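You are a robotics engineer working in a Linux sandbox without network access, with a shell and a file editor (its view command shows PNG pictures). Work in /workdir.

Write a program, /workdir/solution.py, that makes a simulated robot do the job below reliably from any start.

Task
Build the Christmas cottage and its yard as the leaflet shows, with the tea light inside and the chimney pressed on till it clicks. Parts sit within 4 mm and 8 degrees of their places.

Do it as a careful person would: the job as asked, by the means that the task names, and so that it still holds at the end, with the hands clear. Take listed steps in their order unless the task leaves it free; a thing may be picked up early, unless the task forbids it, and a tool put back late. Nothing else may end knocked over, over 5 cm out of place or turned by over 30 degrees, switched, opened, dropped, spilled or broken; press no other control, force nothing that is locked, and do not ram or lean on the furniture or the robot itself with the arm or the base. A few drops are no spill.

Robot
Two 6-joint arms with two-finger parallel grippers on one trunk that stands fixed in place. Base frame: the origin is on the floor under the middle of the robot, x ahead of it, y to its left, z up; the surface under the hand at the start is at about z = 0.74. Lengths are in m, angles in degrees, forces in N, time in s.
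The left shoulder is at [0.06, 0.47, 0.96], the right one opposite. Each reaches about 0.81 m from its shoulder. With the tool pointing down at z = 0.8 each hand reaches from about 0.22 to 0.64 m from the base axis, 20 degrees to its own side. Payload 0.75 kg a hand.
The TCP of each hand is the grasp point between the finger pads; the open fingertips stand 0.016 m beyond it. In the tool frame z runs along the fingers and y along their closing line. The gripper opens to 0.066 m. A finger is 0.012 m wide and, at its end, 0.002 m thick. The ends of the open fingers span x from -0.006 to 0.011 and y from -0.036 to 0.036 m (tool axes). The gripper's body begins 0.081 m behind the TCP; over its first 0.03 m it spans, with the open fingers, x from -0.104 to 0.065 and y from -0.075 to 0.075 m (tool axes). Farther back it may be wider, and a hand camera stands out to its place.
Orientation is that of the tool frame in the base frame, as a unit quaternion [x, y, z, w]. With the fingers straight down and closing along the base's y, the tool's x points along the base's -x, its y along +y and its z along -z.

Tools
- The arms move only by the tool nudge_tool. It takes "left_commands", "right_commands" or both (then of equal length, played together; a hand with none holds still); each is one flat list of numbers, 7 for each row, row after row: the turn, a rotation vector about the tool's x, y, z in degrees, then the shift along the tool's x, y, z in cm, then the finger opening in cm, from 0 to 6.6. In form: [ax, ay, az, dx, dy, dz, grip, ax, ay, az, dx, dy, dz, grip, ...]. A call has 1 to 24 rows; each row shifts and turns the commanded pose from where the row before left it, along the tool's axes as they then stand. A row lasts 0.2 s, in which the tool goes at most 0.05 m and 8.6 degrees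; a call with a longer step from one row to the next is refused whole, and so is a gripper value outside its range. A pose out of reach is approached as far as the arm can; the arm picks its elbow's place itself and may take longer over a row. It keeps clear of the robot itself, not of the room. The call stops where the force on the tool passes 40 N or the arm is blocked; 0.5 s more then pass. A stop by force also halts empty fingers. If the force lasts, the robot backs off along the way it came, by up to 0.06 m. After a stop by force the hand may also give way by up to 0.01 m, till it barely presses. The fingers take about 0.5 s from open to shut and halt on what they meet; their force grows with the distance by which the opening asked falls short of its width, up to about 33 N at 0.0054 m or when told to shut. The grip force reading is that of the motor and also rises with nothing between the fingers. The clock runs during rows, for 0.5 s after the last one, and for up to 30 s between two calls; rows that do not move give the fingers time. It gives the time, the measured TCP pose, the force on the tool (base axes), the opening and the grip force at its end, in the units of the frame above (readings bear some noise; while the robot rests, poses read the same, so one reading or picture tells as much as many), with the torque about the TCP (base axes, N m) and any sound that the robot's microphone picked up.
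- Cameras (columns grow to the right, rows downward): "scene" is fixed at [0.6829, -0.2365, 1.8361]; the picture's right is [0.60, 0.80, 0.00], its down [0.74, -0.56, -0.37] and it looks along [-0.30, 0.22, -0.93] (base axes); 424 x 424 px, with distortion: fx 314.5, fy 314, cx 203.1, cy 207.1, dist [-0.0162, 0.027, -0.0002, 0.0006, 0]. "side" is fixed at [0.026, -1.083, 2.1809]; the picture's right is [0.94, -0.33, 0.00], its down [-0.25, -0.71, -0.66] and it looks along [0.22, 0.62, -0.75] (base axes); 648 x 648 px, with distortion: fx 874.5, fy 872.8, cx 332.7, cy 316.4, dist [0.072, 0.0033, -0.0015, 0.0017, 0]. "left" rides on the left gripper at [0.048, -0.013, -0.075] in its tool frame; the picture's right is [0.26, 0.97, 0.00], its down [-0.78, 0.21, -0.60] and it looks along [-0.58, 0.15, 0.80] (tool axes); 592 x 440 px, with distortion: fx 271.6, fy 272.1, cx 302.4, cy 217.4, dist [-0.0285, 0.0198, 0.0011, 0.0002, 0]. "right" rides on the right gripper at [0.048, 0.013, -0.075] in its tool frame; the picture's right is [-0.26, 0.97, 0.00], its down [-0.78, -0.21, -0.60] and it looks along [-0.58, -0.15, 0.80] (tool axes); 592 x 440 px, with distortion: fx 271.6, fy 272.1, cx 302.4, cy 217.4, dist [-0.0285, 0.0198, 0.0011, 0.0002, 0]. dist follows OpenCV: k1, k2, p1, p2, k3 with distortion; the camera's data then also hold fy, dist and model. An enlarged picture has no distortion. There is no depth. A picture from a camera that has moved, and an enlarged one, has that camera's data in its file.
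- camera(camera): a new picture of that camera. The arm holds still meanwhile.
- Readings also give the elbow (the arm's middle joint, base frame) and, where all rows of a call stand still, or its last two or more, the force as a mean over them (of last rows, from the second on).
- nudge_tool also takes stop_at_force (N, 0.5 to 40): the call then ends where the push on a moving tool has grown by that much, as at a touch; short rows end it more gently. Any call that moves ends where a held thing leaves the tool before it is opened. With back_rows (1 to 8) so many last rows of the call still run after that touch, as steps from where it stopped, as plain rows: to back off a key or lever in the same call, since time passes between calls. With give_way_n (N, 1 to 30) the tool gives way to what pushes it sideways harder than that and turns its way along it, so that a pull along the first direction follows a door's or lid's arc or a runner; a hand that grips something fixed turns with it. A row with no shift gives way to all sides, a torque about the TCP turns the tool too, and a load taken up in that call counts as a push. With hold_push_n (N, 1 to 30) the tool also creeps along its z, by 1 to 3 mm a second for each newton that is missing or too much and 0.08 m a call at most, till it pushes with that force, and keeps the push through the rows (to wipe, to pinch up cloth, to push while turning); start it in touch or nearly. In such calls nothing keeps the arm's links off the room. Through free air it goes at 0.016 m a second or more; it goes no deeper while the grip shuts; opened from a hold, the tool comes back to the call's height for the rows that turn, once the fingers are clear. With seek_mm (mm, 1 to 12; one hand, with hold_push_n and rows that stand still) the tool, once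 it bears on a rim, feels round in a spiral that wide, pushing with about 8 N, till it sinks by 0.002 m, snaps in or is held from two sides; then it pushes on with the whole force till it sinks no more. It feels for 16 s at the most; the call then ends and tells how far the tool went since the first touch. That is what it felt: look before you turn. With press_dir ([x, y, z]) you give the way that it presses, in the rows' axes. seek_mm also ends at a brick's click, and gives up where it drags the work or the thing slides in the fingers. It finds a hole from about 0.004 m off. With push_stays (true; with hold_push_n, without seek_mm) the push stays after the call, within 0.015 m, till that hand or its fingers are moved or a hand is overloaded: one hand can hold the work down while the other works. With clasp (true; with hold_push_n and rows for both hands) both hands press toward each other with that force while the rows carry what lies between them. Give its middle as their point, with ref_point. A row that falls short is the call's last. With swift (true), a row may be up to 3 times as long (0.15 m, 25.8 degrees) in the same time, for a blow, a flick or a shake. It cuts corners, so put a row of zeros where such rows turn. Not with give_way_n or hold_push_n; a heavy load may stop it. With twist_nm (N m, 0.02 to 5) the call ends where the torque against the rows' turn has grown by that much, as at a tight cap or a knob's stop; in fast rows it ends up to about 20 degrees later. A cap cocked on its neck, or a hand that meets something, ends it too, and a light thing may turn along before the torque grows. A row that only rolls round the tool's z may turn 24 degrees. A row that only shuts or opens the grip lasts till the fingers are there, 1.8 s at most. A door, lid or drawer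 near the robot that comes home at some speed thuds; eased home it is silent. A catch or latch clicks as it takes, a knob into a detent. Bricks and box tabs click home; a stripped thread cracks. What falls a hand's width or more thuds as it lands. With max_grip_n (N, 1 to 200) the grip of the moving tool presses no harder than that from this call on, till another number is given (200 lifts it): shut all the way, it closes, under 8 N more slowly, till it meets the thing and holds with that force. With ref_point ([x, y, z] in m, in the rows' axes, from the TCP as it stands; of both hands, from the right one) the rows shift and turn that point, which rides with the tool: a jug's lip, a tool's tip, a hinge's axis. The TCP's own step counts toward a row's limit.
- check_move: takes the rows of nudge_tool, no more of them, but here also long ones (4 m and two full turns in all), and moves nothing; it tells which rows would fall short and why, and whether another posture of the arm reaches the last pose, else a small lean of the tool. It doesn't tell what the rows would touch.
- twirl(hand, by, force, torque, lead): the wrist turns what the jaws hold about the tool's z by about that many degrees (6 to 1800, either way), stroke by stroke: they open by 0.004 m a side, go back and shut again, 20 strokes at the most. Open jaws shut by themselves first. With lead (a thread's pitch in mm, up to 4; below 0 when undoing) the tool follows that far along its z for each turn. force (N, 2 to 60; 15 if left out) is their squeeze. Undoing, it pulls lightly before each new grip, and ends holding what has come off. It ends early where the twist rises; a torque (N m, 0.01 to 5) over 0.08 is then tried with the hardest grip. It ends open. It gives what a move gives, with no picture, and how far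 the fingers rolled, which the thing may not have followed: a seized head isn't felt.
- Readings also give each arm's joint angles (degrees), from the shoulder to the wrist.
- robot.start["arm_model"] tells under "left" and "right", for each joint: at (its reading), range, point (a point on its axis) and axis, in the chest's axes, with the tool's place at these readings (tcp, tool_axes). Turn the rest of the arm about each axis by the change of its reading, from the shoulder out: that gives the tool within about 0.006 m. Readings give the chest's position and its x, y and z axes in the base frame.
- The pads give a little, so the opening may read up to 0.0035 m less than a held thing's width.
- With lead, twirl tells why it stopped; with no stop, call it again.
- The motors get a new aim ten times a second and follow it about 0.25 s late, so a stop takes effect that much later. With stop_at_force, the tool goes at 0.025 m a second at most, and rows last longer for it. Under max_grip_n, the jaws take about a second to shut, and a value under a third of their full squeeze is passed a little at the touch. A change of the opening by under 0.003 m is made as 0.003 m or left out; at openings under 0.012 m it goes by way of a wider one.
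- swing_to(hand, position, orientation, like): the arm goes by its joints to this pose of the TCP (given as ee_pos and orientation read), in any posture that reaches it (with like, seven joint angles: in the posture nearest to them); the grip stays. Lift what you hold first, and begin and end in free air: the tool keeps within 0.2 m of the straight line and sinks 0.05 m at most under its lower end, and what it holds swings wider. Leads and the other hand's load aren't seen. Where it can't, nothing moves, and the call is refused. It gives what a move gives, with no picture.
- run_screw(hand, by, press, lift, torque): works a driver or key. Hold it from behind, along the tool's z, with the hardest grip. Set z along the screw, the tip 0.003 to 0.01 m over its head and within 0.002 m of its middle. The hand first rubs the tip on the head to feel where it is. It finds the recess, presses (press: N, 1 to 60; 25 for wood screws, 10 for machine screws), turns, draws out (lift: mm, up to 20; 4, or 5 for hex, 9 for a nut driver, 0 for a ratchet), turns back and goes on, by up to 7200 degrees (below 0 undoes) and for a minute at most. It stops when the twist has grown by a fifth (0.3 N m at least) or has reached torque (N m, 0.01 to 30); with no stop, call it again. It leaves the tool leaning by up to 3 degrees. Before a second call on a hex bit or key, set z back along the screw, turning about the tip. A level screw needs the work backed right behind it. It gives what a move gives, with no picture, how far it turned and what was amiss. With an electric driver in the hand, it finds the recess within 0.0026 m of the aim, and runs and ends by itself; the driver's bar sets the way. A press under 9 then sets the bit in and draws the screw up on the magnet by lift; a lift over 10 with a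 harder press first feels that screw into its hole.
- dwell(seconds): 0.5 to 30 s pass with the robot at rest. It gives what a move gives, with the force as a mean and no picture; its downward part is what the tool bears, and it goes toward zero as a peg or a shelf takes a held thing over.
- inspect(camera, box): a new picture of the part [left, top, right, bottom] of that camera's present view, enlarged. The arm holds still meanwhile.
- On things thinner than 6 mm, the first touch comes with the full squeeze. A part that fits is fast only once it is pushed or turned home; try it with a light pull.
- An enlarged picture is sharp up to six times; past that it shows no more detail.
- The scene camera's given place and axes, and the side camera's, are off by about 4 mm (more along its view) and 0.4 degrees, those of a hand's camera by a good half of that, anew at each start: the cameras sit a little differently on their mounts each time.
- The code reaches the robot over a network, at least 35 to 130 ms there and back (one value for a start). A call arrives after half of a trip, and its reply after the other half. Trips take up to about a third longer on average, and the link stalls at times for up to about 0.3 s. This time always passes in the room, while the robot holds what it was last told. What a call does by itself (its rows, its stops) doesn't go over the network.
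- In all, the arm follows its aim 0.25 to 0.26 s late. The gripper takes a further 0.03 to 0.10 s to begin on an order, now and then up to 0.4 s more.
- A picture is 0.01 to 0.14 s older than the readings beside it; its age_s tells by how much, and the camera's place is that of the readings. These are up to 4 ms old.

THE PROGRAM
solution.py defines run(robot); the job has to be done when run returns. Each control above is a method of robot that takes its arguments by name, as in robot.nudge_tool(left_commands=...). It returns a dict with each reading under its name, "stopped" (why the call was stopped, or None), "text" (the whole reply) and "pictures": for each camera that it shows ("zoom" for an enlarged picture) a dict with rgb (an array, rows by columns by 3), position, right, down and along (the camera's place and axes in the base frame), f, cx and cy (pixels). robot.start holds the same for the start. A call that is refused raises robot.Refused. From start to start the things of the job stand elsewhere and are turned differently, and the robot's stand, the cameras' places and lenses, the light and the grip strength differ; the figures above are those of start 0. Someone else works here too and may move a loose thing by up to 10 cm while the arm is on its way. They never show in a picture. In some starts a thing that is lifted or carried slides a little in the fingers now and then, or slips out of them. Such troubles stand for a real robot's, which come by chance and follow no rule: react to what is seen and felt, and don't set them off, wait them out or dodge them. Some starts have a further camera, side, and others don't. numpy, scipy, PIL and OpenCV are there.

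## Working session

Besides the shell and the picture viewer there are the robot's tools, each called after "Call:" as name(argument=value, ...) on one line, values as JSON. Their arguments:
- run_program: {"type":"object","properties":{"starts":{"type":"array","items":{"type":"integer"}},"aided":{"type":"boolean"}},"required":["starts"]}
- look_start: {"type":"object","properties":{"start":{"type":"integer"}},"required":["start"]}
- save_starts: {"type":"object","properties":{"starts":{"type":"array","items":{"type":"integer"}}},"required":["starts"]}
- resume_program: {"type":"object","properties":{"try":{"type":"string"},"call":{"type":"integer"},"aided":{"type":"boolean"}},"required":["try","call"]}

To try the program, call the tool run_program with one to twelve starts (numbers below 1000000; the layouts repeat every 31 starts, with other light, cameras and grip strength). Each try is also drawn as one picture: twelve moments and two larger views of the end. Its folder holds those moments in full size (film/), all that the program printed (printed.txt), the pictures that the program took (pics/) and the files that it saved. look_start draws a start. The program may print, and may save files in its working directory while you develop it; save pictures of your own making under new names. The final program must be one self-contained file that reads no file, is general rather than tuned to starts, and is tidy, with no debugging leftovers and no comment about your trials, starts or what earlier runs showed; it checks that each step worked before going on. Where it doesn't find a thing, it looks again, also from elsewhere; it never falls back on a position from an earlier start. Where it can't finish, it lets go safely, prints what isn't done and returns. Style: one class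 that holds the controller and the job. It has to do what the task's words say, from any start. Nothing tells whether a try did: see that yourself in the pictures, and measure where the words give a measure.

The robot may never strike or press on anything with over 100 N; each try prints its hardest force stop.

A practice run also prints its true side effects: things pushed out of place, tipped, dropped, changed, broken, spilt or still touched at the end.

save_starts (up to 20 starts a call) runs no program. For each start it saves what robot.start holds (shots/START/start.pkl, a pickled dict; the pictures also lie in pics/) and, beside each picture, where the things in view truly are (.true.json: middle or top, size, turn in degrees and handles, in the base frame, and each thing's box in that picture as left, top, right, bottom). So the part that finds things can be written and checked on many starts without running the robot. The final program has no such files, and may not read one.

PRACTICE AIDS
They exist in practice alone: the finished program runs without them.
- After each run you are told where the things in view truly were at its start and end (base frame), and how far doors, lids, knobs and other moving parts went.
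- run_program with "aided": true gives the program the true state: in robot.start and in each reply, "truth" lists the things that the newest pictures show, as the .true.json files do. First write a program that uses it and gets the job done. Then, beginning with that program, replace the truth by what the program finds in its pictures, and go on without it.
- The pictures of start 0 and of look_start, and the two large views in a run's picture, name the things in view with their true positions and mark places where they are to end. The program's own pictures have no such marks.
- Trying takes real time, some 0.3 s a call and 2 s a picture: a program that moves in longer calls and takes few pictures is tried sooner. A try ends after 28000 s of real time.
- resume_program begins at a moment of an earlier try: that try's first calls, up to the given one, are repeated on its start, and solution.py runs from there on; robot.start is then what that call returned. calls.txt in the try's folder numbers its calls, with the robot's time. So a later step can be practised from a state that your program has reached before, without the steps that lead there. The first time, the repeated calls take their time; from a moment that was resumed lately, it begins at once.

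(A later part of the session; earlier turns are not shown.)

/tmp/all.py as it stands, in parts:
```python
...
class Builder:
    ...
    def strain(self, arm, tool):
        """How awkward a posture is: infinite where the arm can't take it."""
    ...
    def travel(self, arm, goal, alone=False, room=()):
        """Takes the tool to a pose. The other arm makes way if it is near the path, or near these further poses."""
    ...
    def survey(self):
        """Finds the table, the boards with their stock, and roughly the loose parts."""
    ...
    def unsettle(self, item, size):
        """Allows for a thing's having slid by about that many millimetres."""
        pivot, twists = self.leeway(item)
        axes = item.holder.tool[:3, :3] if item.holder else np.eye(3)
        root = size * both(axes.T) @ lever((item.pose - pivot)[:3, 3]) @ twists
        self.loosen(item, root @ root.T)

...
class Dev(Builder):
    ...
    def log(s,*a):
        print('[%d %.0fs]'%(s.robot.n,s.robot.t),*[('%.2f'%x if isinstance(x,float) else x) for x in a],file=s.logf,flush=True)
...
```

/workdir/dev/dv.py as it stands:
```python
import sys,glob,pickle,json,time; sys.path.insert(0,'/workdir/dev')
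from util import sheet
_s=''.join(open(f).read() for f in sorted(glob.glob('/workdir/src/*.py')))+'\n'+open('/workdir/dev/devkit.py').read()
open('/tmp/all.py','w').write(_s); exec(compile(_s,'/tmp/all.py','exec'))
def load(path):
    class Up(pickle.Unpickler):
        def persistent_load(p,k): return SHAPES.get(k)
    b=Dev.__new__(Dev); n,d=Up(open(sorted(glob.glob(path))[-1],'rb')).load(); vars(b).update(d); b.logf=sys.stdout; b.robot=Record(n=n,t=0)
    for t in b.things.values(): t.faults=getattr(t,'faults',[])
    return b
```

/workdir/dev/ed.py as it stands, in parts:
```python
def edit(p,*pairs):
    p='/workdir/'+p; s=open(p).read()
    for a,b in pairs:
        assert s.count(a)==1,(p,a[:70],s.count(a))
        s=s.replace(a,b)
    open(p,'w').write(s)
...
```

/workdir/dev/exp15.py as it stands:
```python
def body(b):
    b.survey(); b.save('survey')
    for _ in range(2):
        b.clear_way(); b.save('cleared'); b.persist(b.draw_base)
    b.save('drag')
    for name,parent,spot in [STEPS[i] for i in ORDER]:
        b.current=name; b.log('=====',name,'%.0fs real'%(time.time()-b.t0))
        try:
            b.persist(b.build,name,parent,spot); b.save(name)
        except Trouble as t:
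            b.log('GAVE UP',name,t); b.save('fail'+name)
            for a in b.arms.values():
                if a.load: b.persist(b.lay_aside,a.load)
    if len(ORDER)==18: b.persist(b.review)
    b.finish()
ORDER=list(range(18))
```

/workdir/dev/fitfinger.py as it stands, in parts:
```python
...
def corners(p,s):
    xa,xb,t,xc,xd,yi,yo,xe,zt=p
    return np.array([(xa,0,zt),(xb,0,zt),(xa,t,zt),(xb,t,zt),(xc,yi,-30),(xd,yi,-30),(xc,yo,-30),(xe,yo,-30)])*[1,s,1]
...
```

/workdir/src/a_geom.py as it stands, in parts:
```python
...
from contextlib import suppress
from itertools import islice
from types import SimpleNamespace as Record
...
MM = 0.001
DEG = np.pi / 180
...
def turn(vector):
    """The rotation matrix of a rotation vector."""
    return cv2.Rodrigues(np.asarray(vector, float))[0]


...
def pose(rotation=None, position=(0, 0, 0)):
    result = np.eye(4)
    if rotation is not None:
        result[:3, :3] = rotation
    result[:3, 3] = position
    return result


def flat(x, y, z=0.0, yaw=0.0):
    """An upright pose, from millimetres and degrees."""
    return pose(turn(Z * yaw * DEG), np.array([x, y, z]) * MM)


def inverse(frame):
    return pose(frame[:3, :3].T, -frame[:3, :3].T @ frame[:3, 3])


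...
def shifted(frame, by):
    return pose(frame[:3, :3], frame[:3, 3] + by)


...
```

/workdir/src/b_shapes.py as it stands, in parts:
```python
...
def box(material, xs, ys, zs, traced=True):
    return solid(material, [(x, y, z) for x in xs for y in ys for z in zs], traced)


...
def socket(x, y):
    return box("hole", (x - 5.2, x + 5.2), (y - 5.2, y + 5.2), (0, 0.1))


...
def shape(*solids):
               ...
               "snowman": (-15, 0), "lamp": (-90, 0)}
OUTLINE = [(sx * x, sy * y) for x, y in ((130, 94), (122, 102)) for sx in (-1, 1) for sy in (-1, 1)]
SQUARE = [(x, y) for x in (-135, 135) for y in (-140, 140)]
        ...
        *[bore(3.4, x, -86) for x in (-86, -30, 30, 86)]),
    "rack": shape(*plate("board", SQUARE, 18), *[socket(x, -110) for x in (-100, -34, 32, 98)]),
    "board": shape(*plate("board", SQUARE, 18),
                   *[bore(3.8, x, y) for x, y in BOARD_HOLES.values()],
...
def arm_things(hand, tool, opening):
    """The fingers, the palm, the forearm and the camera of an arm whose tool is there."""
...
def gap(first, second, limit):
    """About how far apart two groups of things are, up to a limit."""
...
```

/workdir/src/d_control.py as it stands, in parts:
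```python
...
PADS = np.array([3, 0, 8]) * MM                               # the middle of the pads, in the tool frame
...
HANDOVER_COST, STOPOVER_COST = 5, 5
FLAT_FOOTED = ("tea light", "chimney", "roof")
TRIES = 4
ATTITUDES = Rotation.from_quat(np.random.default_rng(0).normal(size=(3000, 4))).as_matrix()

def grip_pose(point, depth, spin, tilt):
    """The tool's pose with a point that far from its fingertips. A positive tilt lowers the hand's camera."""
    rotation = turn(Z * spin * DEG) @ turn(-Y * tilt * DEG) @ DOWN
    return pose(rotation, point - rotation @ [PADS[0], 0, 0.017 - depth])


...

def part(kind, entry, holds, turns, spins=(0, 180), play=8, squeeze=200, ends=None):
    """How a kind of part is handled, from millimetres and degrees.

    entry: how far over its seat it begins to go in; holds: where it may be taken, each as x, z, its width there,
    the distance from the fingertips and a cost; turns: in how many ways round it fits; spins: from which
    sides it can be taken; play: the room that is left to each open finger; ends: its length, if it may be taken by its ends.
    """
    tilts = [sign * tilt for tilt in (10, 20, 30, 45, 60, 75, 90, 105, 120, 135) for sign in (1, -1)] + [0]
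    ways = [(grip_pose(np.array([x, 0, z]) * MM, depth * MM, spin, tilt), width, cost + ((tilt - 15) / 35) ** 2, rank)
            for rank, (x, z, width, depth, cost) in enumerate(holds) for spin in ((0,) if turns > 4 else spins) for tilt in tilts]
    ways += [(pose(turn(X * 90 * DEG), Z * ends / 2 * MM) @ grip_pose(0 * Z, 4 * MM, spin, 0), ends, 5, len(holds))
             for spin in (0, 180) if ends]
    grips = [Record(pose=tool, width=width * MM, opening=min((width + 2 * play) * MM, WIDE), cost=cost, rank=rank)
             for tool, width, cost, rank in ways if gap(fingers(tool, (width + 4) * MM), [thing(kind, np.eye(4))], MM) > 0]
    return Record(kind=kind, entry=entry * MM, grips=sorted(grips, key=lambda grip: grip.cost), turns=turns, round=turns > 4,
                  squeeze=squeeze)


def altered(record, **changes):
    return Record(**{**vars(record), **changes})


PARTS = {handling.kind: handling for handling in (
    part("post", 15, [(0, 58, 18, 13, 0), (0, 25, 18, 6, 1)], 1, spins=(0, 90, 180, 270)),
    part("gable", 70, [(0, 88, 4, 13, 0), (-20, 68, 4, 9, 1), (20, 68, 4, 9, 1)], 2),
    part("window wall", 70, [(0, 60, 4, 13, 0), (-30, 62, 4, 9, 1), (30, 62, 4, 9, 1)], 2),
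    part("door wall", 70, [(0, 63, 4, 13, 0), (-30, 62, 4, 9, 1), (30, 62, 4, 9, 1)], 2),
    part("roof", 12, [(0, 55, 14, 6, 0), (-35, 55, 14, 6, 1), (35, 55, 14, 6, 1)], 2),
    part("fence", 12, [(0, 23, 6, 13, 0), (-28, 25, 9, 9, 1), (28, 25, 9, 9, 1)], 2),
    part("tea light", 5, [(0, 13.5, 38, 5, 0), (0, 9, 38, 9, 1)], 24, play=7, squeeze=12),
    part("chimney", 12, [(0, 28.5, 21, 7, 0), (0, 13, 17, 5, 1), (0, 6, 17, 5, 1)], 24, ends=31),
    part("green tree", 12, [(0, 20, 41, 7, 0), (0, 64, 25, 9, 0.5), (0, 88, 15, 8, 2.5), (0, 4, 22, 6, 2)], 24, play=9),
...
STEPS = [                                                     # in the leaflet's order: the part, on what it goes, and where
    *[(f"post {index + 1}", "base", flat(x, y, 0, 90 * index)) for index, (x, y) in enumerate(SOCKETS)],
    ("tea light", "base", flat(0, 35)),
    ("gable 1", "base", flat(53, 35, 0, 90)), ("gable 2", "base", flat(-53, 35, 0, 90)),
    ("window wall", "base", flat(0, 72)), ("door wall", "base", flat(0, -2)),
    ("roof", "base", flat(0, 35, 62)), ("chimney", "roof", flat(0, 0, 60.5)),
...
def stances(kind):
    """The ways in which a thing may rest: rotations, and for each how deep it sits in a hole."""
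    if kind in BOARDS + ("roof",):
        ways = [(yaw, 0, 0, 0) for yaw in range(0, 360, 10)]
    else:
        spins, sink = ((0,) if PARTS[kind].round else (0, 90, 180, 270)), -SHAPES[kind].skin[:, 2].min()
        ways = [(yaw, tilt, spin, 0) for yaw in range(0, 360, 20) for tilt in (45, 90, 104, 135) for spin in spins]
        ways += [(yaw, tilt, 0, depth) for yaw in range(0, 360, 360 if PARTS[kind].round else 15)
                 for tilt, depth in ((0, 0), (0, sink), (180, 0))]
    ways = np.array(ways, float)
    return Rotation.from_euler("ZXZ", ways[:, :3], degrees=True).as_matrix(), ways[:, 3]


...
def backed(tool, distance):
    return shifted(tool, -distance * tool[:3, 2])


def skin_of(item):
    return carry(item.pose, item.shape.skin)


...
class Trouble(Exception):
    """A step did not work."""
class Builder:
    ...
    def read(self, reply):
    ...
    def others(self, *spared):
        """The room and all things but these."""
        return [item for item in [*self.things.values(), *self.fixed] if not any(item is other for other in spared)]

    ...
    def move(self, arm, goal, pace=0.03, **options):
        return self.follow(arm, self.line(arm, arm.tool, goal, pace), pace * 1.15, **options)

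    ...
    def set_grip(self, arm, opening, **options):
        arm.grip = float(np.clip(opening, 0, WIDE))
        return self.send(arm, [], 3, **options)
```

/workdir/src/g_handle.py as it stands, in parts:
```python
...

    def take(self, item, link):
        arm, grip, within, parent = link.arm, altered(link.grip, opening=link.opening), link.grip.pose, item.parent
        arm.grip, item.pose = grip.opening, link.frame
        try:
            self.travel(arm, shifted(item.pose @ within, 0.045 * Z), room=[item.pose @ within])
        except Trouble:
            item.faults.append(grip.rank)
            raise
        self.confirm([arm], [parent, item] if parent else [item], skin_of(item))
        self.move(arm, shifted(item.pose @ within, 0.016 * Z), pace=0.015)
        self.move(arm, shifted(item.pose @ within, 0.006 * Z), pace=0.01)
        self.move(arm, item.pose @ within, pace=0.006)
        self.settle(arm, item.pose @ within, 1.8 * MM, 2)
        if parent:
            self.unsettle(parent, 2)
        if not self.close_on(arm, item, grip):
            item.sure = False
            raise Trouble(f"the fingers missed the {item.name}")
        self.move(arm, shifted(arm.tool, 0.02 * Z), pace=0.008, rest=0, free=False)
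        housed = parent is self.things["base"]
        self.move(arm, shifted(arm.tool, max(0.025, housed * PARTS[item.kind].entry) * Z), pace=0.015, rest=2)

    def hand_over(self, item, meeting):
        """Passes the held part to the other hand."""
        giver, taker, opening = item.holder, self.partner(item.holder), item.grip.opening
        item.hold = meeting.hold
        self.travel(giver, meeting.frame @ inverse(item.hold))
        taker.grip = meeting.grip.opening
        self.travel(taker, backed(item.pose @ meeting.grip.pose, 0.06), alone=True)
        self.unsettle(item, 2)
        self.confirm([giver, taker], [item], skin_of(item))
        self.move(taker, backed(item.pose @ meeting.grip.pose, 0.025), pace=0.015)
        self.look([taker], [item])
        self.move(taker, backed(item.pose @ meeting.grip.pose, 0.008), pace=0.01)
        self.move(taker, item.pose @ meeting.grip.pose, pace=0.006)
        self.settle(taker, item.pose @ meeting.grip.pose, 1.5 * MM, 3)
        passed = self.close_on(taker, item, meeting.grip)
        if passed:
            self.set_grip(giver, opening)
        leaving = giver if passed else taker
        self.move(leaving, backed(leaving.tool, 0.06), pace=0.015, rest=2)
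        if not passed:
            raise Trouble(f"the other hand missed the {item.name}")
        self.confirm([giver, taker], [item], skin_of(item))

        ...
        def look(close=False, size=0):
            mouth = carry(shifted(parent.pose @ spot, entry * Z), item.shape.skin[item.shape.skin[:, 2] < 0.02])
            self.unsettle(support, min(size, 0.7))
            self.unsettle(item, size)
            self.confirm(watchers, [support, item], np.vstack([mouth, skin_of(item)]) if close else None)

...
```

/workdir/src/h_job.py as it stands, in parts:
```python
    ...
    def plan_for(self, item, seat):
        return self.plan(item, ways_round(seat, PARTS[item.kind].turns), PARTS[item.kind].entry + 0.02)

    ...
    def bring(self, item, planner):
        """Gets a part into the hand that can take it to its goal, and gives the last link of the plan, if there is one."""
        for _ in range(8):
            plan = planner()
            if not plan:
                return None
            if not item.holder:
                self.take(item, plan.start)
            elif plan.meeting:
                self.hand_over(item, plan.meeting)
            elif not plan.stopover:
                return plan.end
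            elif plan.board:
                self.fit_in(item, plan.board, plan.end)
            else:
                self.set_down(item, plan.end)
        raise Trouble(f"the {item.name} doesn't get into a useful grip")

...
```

View /workdir/v/a.png

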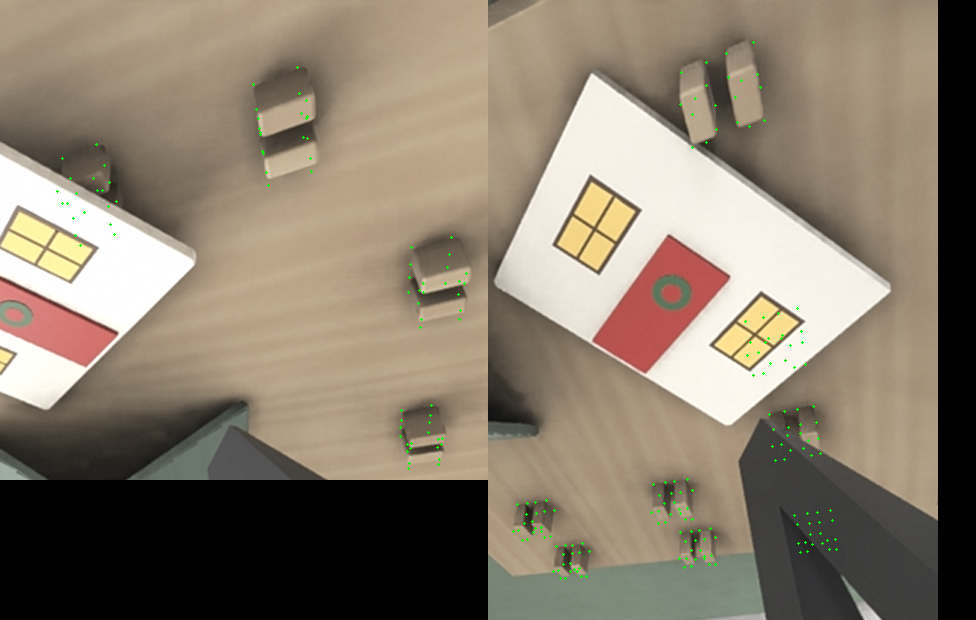

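```bash
cd /workdir && export OMP_NUM_THREADS=1 OPENBLAS_NUM_THREADS=1; python - <<'E'
import sys; sys.path.insert(0,'dev')
from ed import *
edit('src/a_geom.py',("from itertools import islice","from itertools import islice, product"))
edit('src/b_shapes.py',
('''*[socket(x, -110) for x in (-100, -34, 32, 98)]),
''','''*[socket(x, -110) for x in (-100, -34, 32, 98)],
                  *[box("board", (x - 5, x + 5), (y + 2.4 * side, y + 8.4 * side), (0, 15), False)
                    for x, y in CLIPS for side in (-1, 1)]),
'''),
('''OUTLINE = [''','''CLIPS = [(-105, -50), (-25, -50), (25, -50), (105, -50), (-109, 10), (-61, 10), (-109, 85), (-61, 85)]
OUTLINE = ['''))
edit('src/d_control.py',
('''FLAT_FOOTED = ("tea light", "chimney", "roof")
''','''FLAT_FOOTED = ("tea light", "chimney", "roof")
PANELS = ("gable", "window wall", "door wall")
'''),
('''    ways += [(pose(turn(X * 90 * DEG), Z * ends / 2 * MM) @ grip_pose(0 * Z, 4 * MM, spin, 0), ends, 5, len(holds))
             for spin in (0, 180) if ends]
''','''    ways += [(pose(turn(X * side * DEG), Z * z * MM) @ grip_pose(Z * abs(tilt) / 14 * MM, depth * MM, spin, tilt), width, 5, len(holds))
             for z, width, depth in ends for spin in (0, 180)
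             for side, tilt in ([(90, 0)] if turns > 4 else product((90, -90), (0, 20, -20, 40, -40)))]
'''),
("squeeze=200, ends=None):","squeeze=200, ends=()):"),
('''    sides it can be taken; play: the room that is left to each open finger; ends: its length, if it may be taken by its ends.
''','''    sides it can be taken; play: the room that is left to each open finger; ends: holds from its top to its foot,
    for when it lies, each as z, its length there and the distance from the fingertips.
'''),
("24, ends=31),","24, ends=[(15.5, 31, 4)]),"),
("(28, 25, 9, 9, 1)], 2),","(28, 25, 9, 9, 1)], 2, ends=[(18, 32, 2)]),"),
('''        ways = [(yaw, 0, 0, 0) for yaw in range(0, 360, 10)]
''','''        ways = [(yaw, tilt, 0, 0) for yaw in range(0, 360, 10) for tilt in ((0, 12) if kind == "roof" else (0,))]
'''))
edit('src/g_handle.py',
('''    def take(self, item, link):
''','''    def take(self, item, link, back=Z):
        """Comes at a part from above, or from another direction, and lifts it."""
'''),
("self.travel(arm, shifted(item.pose @ within, 0.045 * Z), room","self.travel(arm, shifted(item.pose @ within, 0.045 * back), room"),
("shifted(item.pose @ within, 0.016 * Z)","shifted(item.pose @ within, 0.016 * back)"),
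("shifted(item.pose @ within, 0.006 * Z)","shifted(item.pose @ within, 0.006 * back)"),
('''    def hand_over(self''','''    def scoop(self, item):
        """Takes a fallen wall by an edge under which a finger has room; it comes straight between the fingers as they rise."""
        body, up, obstacles = item.shape.solids[0], Y * np.sign(item.pose[2, 1]), self.others()
        opening, best = 0.03, Record(cost=np.inf)

        def edge_grip(point, inward, side, lean, offset):
            rotation = turn(np.cross(up, inward) * lean * DEG) @ np.c_[np.cross(side * up, inward), side * up, inward]
            return pose(rotation, point - rotation @ [PADS[0], -side * offset, 0.007])

        for plane in body.planes[np.abs(body.planes[:, 1]) < 0.5]:
            ends = body.corners[(body.corners @ plane[:3] + plane[3] > -0.1 * MM) & (body.corners @ up < 0)]
            for share, side, lean, arm in product((0.2, 0.35, 0.5, 0.65, 0.8), (1, -1), range(0, 56, 5), self.arms.values()):
                edge = ([share, 1 - share] @ ends, -plane[:3], side)
                tool = item.pose @ edge_grip(*edge, lean, opening / 2 - 0.003)
                cost = sum(self.strain(arm, stage) for stage in (tool, backed(tool, 0.045), shifted(tool, 0.09 * Z)))
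                cost += (lean / 25) ** 2 + 2 * abs(share - 0.5) - plane[2]
                stages = (arm_things(arm.hand, backed(tool, back), opening) for back in (0, 0.02, 0.045))
                if cost < best.cost and all(gap(pieces[:2], obstacles, MM) >= MM and gap(pieces[2:], obstacles, 0.008) >= 0.008
                                            for pieces in stages):
                    best = Record(cost=cost, arm=arm, frame=item.pose, opening=opening, straight=edge_grip(*edge, 0, 0.002),
                                  grip=Record(pose=inverse(item.pose) @ tool, width=0.01, rank=-1))
        if best.cost == np.inf:
            raise Trouble(f"no finger gets under the {item.name}")
        self.log("SCOOP", best.arm.hand, best.cost, best.straight[:3, 3] * 1e3, (item.pose @ best.grip.pose)[:3, 2], item.pose[:3, 1])
        self.take(item, best, -(item.pose @ best.grip.pose)[:3, 2])
        item.hold, item.grip = inverse(best.straight), altered(PARTS[item.kind].grips[0], rank=-1)
        self.move(best.arm, shifted(best.arm.tool, 0.045 * Z), pace=0.015, rest=2)
        self.unsettle(item, 3)
        self.look([best.arm], [item], skin_of(item))

    def hand_over(self'''))
edit('src/h_job.py',
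('''            if not plan:
                return None
            if not item.holder:
''','''            if not plan and (item.holder or item.kind not in PANELS or item.pose[2, 2] > 0.98):
                return None
            if not plan:
                self.scoop(item)
            elif not item.holder:
'''))
open('dev/exp18.py','w').write('''import random
def dropping(b):
    rnd=random.Random(int(b.arms['left'].joints[0]*1e6)); names=[n for n,_,_ in STEPS]
    todo=set(rnd.sample(names[:4],1)+rnd.sample(names[5:9],2)+rnd.sample(names[16:],1)+rnd.sample([names[4]]+names[9:16],2))
    take=b.take
    def dropper(item,link,*a):
        take(item,link,*a)
        if item.name in todo and item.name==getattr(b,'current',''):
            todo.discard(item.name); arm=item.holder; to=(b.things['base'].pose-arm.tool)[:3,3]*[1,1,0]
            with suppress(Trouble): b.travel(arm,shifted(arm.tool,to*rnd.uniform(.05,.55)+Z*rnd.uniform(.03,.07)))
            b.log('NOT held: DROP'); b.set_grip(arm,arm.opening+.012); b.set_grip(arm,0); b.set_grip(arm,0); b.set_grip(arm,0)
    b.take=dropper
    save=b.save
    def saver(n):
        del b.take,b.save; save(n); b.take,b.save=dropper,saver
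    b.save=saver
CAP=2000
'''+open('dev/exp15.py').read().replace("b.survey();","dropping(b); b.survey();"))
E
cd dev; cat > t39.py <<'E'
from dv import *
b=load(sys.argv[1]); it=b.things[sys.argv[2]]
def stop(*a): raise SystemExit
b.take=stop; t=time.time()
try: b.scoop(it)
finally: print(time.time()-t)
E
python t39.py '../runs/028_start7/cp_faildoor*' 'door wall'; python - <<'E'
from dv import *
b=load('../runs/028_start33/cp_lamp*'); it=b.things['fence 1']
for x,y,z,yaw in ((330,-260,762.3,20),(400,-250,762.3,100),(450,-420,762.3,200)):
    it.pose=flat(x,y,z,yaw)@pose(turn(X*90*DEG)); b.plan_for(it,b.things['base'].pose@STEPS[16][2])
b=load('../runs/028_start33/cp_drag*'); it=b.things['post 1']
for x,y,z,yaw in ((390,250,767,20),(470,260,767,100),(470,260,767,200)):
    it.pose=flat(x,y,z,yaw)@pose(turn(X*90*DEG))@flat(0,0,-30); b.plan_for(it,b.things['base'].pose@STEPS[0][2])
E
```

```text
[448 0s] SCOOP left 1.56 [25.8  0.  77. ] [ 0.64  0.52 -0.57] [-0.09  0.14 -0.99]
0.4294569492340088
[813 0s] PLAN fence 1 2.2s start right -20/r3 0.94 end left 20/r1 0.10 meet 20/r1 0.2 = 7.2
[813 0s] PLAN fence 1 3.1s start right -83/r3 0.70 end left 20/r2 0.10 meet 20/r2 0.2 = 7.0
[813 0s] PLAN fence 1 3.1s start right -83/r3 0.69 end left 20/r2 0.10 meet 20/r2 0.2 = 7.0
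[99 0s] PLAN post 1 0.3s none
[99 0s] PLAN post 1 1.6s start left -90/r1 0.52 end right 29/r0 0.14 meet 29/r0 1.7 = 7.6
[99 0s] PLAN post 1 1.3s start left -105/r1 1.89 end right 29/r0 0.14 meet 29/r0 0.5 = 7.8
```

```bash
cd /workdir && ls && wc -l src/*.py && cat dev/exp18.py && cat dev/exp15.py && df -h . | tail -1 && free -m
```

```text
bak
dev
pics
runs
shots
solution.py
src
src_old
start0
v
   143 src/a_geom.py
   245 src/b_shapes.py
   322 src/c_vision.py
   437 src/d_control.py
   272 src/e_plan.py
   244 src/f_find.py
   238 src/g_handle.py
   244 src/h_job.py
  2145 total
# NOTES (keep up to date)
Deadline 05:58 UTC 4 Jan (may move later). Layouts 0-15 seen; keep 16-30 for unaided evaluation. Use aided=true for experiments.
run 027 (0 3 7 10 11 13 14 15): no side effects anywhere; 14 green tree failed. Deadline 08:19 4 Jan
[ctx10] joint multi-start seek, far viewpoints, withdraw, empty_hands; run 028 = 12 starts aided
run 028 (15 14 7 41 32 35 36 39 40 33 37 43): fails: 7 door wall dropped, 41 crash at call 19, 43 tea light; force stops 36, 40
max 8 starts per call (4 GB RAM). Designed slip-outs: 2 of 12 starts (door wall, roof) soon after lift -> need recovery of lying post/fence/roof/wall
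import random
def dropping(b):
    rnd=random.Random(int(b.arms['left'].joints[0]*1e6)); names=[n for n,_,_ in STEPS]
    todo=set(rnd.sample(names[:4],1)+rnd.sample(names[5:9],2)+rnd.sample(names[16:],1)+rnd.sample([names[4]]+names[9:16],2))
    take=b.take
    def dropper(item,link,*a):
        take(item,link,*a)
        if item.name in todo and item.name==getattr(b,'current',''):
            todo.discard(item.name); arm=item.holder; to=(b.things['base'].pose-arm.tool)[:3,3]*[1,1,0]
            with suppress(Trouble): b.travel(arm,shifted(arm.tool,to*rnd.uniform(.05,.55)+Z*rnd.uniform(.03,.07)))
            b.log('NOT held: DROP'); b.set_grip(arm,arm.opening+.012); b.set_grip(arm,0); b.set_grip(arm,0); b.set_grip(arm,0)
    b.take=dropper
    save=b.save
    def saver(n):
        del b.take,b.save; save(n); b.take,b.save=dropper,saver
    b.save=saver
CAP=2000
def body(b):
    dropping(b); b.survey(); b.save('survey')
    for _ in range(2):
        b.clear_way(); b.save('cleared'); b.persist(b.draw_base)
    b.save('drag')
    for name,parent,spot in [STEPS[i] for i in ORDER]:
        b.current=name; b.log('=====',name,'%.0fs real'%(time.time()-b.t0))
        try:
            b.persist(b.build,name,parent,spot); b.save(name)
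        except Trouble as t:
            b.log('GAVE UP',name,t); b.save('fail'+name)
            for a in b.arms.values():
                if a.load: b.persist(b.lay_aside,a.load)
    if len(ORDER)==18: b.persist(b.review)
    b.finish()
ORDER=list(range(18))
def body(b):
    b.survey(); b.save('survey')
    for _ in range(2):
        b.clear_way(); b.save('cleared'); b.persist(b.draw_base)
    b.save('drag')
    for name,parent,spot in [STEPS[i] for i in ORDER]:
        b.current=name; b.log('=====',name,'%.0fs real'%(time.time()-b.t0))
        try:
            b.persist(b.build,name,parent,spot); b.save(name)
        except Trouble as t:
            b.log('GAVE UP',name,t); b.save('fail'+name)
            for a in b.arms.values():
                if a.load: b.persist(b.lay_aside,a.load)
    if len(ORDER)==18: b.persist(b.review)
    b.finish()
ORDER=list(range(18))
/dev/vda        252G  4.8G   77G   6% /
               total        used        free      shared  buff/cache   available
Mem:            3984         367        3452          13         409        3617
Swap:              0           0           0
```

```bash
cd /workdir && cat src/h_job.py
```

```text
    # ------------------------------------------------------------ the job

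    def seated(self, item, parent, spot):
        error = difference(item.kind, parent.pose @ spot, item.pose)
        return not item.holder and norm(error[:2]) < 3 * MM and abs(error[2]) < 3.5 * MM and norm(error[3:]) < 6 * DEG

    def plan_for(self, item, seat):
        return self.plan(item, ways_round(seat, PARTS[item.kind].turns), PARTS[item.kind].entry + 0.02)

    def plan_aside(self, item):
        """A plan that takes a part away from the base, to stand or lie there."""
        for around in ([0.45, -0.5], [0.45, -0.3], [0.4, 0.4], [0.3, -0.3], [0.3, 0.3]):
            for place in islice(self.free_places(item, np.array(around), 0.04), 1):
                level, goals = skin_of(moved(item, place))[:, 2].min(), ways_round(place, 12) * (item.kind in FLAT_FOOTED)
                for yaw in range(0, 360, 30) if item.kind not in ("tea light", "roof") else ():
                    for frame in ways_round(flat(0, 0, 0, yaw) @ pose(turn(X * (104 if "tree" in item.kind else 92) * DEG)), 4):
                        lying = moved(item, frame)
                        goals.append(shifted(frame, np.r_[(place[:3, 3] - middle_of(lying))[:2], level - skin_of(lying)[:, 2].min()]))
                plan = self.plan(item, goals, 0.04, final=False)
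                if plan:
                    return plan
        return None

    def bring(self, item, planner):
        """Gets a part into the hand that can take it to its goal, and gives the last link of the plan, if there is one."""
        for _ in range(8):
            plan = planner()
            if not plan and (item.holder or item.kind not in PANELS or item.pose[2, 2] > 0.98):
                return None
            if not plan:
                self.scoop(item)
            elif not item.holder:
                self.take(item, plan.start)
            elif plan.meeting:
                self.hand_over(item, plan.meeting)
            elif not plan.stopover:
                return plan.end
            elif plan.board:
                self.fit_in(item, plan.board, plan.end)
            else:
                self.set_down(item, plan.end)
        raise Trouble(f"the {item.name} doesn't get into a useful grip")

    def recover(self):
        """After some trouble: takes the hands up out of the work, and makes sure of the robot's command."""
        for arm in self.arms.values():
            if gap(self.bulk(arm, arm.tool), self.others(arm.load), 0.015) < 0.015 or not arm.synced:
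                self.follow(arm, self.raised(arm, arm.tool, arm.tool[2, 3] + 0.05) or [arm.joints], 0.015, free=False)
            if not arm.synced:
                self.swing(arm, tool_at(arm.hand, arm.joints))

    def persist(self, step, *arguments):
        """Tries a step till it says that it is done; a board that has been lost is found again first."""
        reason = "it doesn't stay done"
        for _ in range(TRIES):
            try:
                for board in map(self.things.get, BOARDS):
                    for index in range(len(OUTLOOKS)):
                        if not board.sure:
                            self.find_board(board, self.outlook(index))
                if step(*arguments):
                    return
            except Trouble as trouble:
                reason = trouble
                self.log("TROUBLE", trouble)
                self.recover()
                self.doubt()
        raise Trouble(reason)

    def build(self, name, parent, spot):
        """Does one step of the leaflet; tells whether the part is now in its place."""
        item, parent = self.things[name], self.things[parent]
        self.empty_hands(item)
        self.locate(parent)
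        self.locate(item)
        if not self.seated(item, parent, spot):
            link = self.bring(item, lambda: self.plan_for(item, parent.pose @ spot))
            if link:
                self.fit_in(item, parent, link)
            else:
                self.make_room(item, parent.pose @ spot)
        if name == "chimney" and not self.clicked and self.seated(item, parent, spot):
            self.press_home(item)
        item.done = self.seated(item, parent, spot) and (name != "chimney" or self.clicked)
        if item.done:
            self.put(item, item.pose, SEATED, parent)
        return item.done

    def lay_aside(self, item):
        """Puts a part out of the way."""
        self.empty_hands(item)
        self.locate(item)
        self.log("ASIDE", item.name)
        link = self.bring(item, lambda: self.plan_aside(item))
        if not link:
            raise Trouble(f"no grip gets hold of the {item.name}")
        self.set_down(item, link)
        return True

    def empty_hands(self, kept=None):
        """Puts down whatever else a hand still holds."""
        for arm in self.arms.values():
            if arm.load and arm.load is not kept:
                self.lay_aside(arm.load)
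        return True

    def make_room(self, item, seat):
        """For a part that can't be taken to its seat: lays aside a neighbour that hinders it, or else the part itself."""
        for other in map(self.things.get, LOOSE + ("snowman", "lamp")):
            if not (item.holder or other is item or other.done) and gap([other], [item, moved(item, seat)], 0.09) < 0.09:
                frame, other.pose = other.pose, NOWHERE
                hinders, other.pose = self.plan_for(item, seat), frame
                if hinders:
                    return self.lay_aside(other)
        return self.lay_aside(item)

    def hemmed_in(self, shift):
        """The loose parts that the cottage would put out of reach before their turn, were the base slid by that much."""
        base, room, items = self.things["base"], self.fixed, []
        home, base.pose = base.pose, shifted(base.pose, shift)
        seats, built = {"base": base.pose}, []
        for name, parent, spot in STEPS:
            item, seats[name] = self.things[name], seats[parent] @ spot
            if name in LOOSE[1:] and gap([item], built + [base], 0.1) < 0.1:
                self.fixed = room + built
                plan = self.plan_for(item, seats[name])
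                if not plan or plan.start.cost > 5:
                    items.append(item)
            built.append(thing(item.kind, seats[name]))
        self.fixed, base.pose = room, home
        return items

    def in_the_way(self, shift, items):
        """Those of these things that the base would come too near, were it slid by that much."""
        base = self.things["base"]
        swept = [moved(base, shifted(base.pose, share * shift)) for share in (1, 0.75, 0.5, 0.25)]
        return (item for item in items if gap(swept, [item], 0.012) < np.clip(gap([base], [item], 0.012) - 2 * MM, -5 * MM, 0.01))

    def best_shift(self, names):
        """The shift that takes the base past these things, as near as can be to where both hands reach all of it."""
        base, table = self.things["base"], self.fixed[0].shape.solids[0]
        near = table.low[0] - 0.02 + base.pose[0, 3] - skin_of(base)[:, 0].min()
        ideal = np.array([max(near, 0.375), 0.04, base.pose[2, 3]]) - base.pose[:3, 3]
        shifts = sorted(ideal + lattice((0.01 * X, 20), (0.01 * Y, 12)), key=lambda shift: norm((shift - ideal) * [1.5, 1, 1]))
        return next((shift for shift in shifts
                     if shift[0] >= ideal[0] and not any(self.in_the_way(shift, map(self.things.get, names)))), 0 * Z)

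    def clear_way(self):
        """Lays aside the loose parts that lean on the base, keep it from being slid, or would be hemmed in by it."""
        loose = [self.things[name] for name in LOOSE]
        for item in loose[1:]:
            with suppress(Trouble):
                self.locate(item)
        shift, free = self.best_shift(BOARDS[1:] + LOOSE), self.best_shift(BOARDS[1:])
        shift = free if norm(free - shift) > 0.025 else shift * (norm(shift) > 0.025)
        leaning = [item for item in loose[1:] if gap([self.things["base"]], [item], 0.003) < 0.003]
        for item in {item.name: item for item in (*leaning, *self.in_the_way(shift, loose), *self.hemmed_in(shift))}.values():
            with suppress(Trouble):
                self.persist(self.lay_aside, item)

    def draw_base(self):
        """Slides the base by its ring toward where both hands reach all of it; tells whether it was there already."""
        self.empty_hands()
        base, shift = self.things["base"], self.best_shift(BOARDS[1:] + LOOSE)
        self.log("drag", base.pose[:3, 3], shift)
        if norm(shift) < 0.025:
            return True
        ring = shifted(base.pose @ flat(0, 35), -0.003 * unit(shift))
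        choices = [(self.strain(arm, tool) + self.strain(arm, shifted(tool, shift)) + ((tilt - 15) / 25) ** 2
                    + 3 * norm(np.cross(tool[:3, 1], unit(shift))) ** 2, arm, tool)
                   for arm in self.arms.values() for spin in range(0, 360, 15) for tilt in (0, 15, 30, 45)
                   for tool in [ring @ grip_pose(Z * 5 * MM * np.sin(tilt * DEG), 0, spin, tilt)]]
        cost, arm, tool = next((choice for choice in sorted(choices, key=lambda choice: choice[0]) if all(
            gap(arm_things(choice[1].hand, shifted(choice[2], share * shift), WIDE), self.others(base, self.fixed[0]), 0.01) >= 0.01
            for share in (0, 0.5, 1))), (np.inf, None, None))
        if cost == np.inf:
            return True
        within, arm.grip = inverse(base.pose) @ tool, WIDE
        self.travel(arm, shifted(tool, 0.05 * Z), room=[tool, shifted(tool, shift)])
        self.confirm([arm], [base])
        self.move(arm, shifted(base.pose @ within, 0.015 * Z), pace=0.015)
        self.move(arm, shifted(base.pose @ within, 0.005 * Z), pace=0.01)
        self.move(arm, shifted(base.pose @ within, -0.001 * Z), pace=0.005, free=False)
        self.set_grip(arm, 0, max_grip_n=200)
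        for item in map(self.things.get, LOOSE):
            item.sure &= gap([base], [item], 0.012) >= 0.012
        start = arm.tool
        self.log("ring", arm.opening * 1e3)
        if arm.opening > 0.04:
            low = shifted(start, -0.003 * Z)
            self.follow(arm, self.line(arm, low, shifted(low, shift + 0.008 * unit(shift)), 0.01), 0.012, free=False)
            self.relocate(base, shifted(base.pose, (arm.tool - start)[:3, 3] * [1, 1, 0]), ROUGHLY)
        self.set_grip(arm, WIDE)
        self.move(arm, shifted(arm.tool, 0.08 * Z), rest=2)
        self.confirm([arm], [base])
        return False

    def review(self):
        """Looks the whole work over from both sides, and notes which parts don't show in their places."""
        base, shares = self.things["base"], {}
        parts = self.family(base)[1:]
        for arm in self.arms.values():
            if self.watch_from(self.viewpoints(arm, self.family(base), base.pose[:3, 3] + 0.03 * Z, 0.3, elevation=50)):
                for item in parts:
                    self.unsettle(item, 1)
                for name, share in self.observe(self.enlarge(self.shoot(arm.hand), skin_of(base)), self.family(base)).items():
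                    shares[name] = max(share, shares.get(name, 0))
        for name, parent, spot in STEPS:
            item = self.things[name]
            self.log("REVIEW", name, shares.get(name, -1.0), difference(item.kind, self.things[parent].pose @ spot, item.pose) * U)
            item.sure = shares.get(name, 1) > 0.4
            item.done = item.sure and self.seated(item, self.things[parent], spot)
        return True

    def assemble(self):
        self.survey()
        self.log("SURVEYED")
        for _ in range(2):
            self.clear_way()
            with suppress(Trouble):
                self.persist(self.draw_base)
        for _ in range(2):
            for step in self.left_to_do():
                self.persist(self.build, *step)
            self.persist(self.review)

    def left_to_do(self):
        return [step for step in STEPS if step[0] not in self.things or not self.things[step[0]].done]

    def finish(self):
        """Puts down what the hands still hold, and takes them clear."""
        with suppress(Trouble):
            self.persist(self.empty_hands)
        for arm in self.arms.values():
            self.withdraw(arm)

    def work(self):
        try:
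            self.assemble()
        except (Trouble, self.robot.Refused) as trouble:
            print(f"Stopped: {trouble}.")
        self.finish()
        missing = [name for name, _, _ in self.left_to_do()]
        print(f"Not in place: {', '.join(missing)}." if missing else "The cottage and its yard are built.")
```

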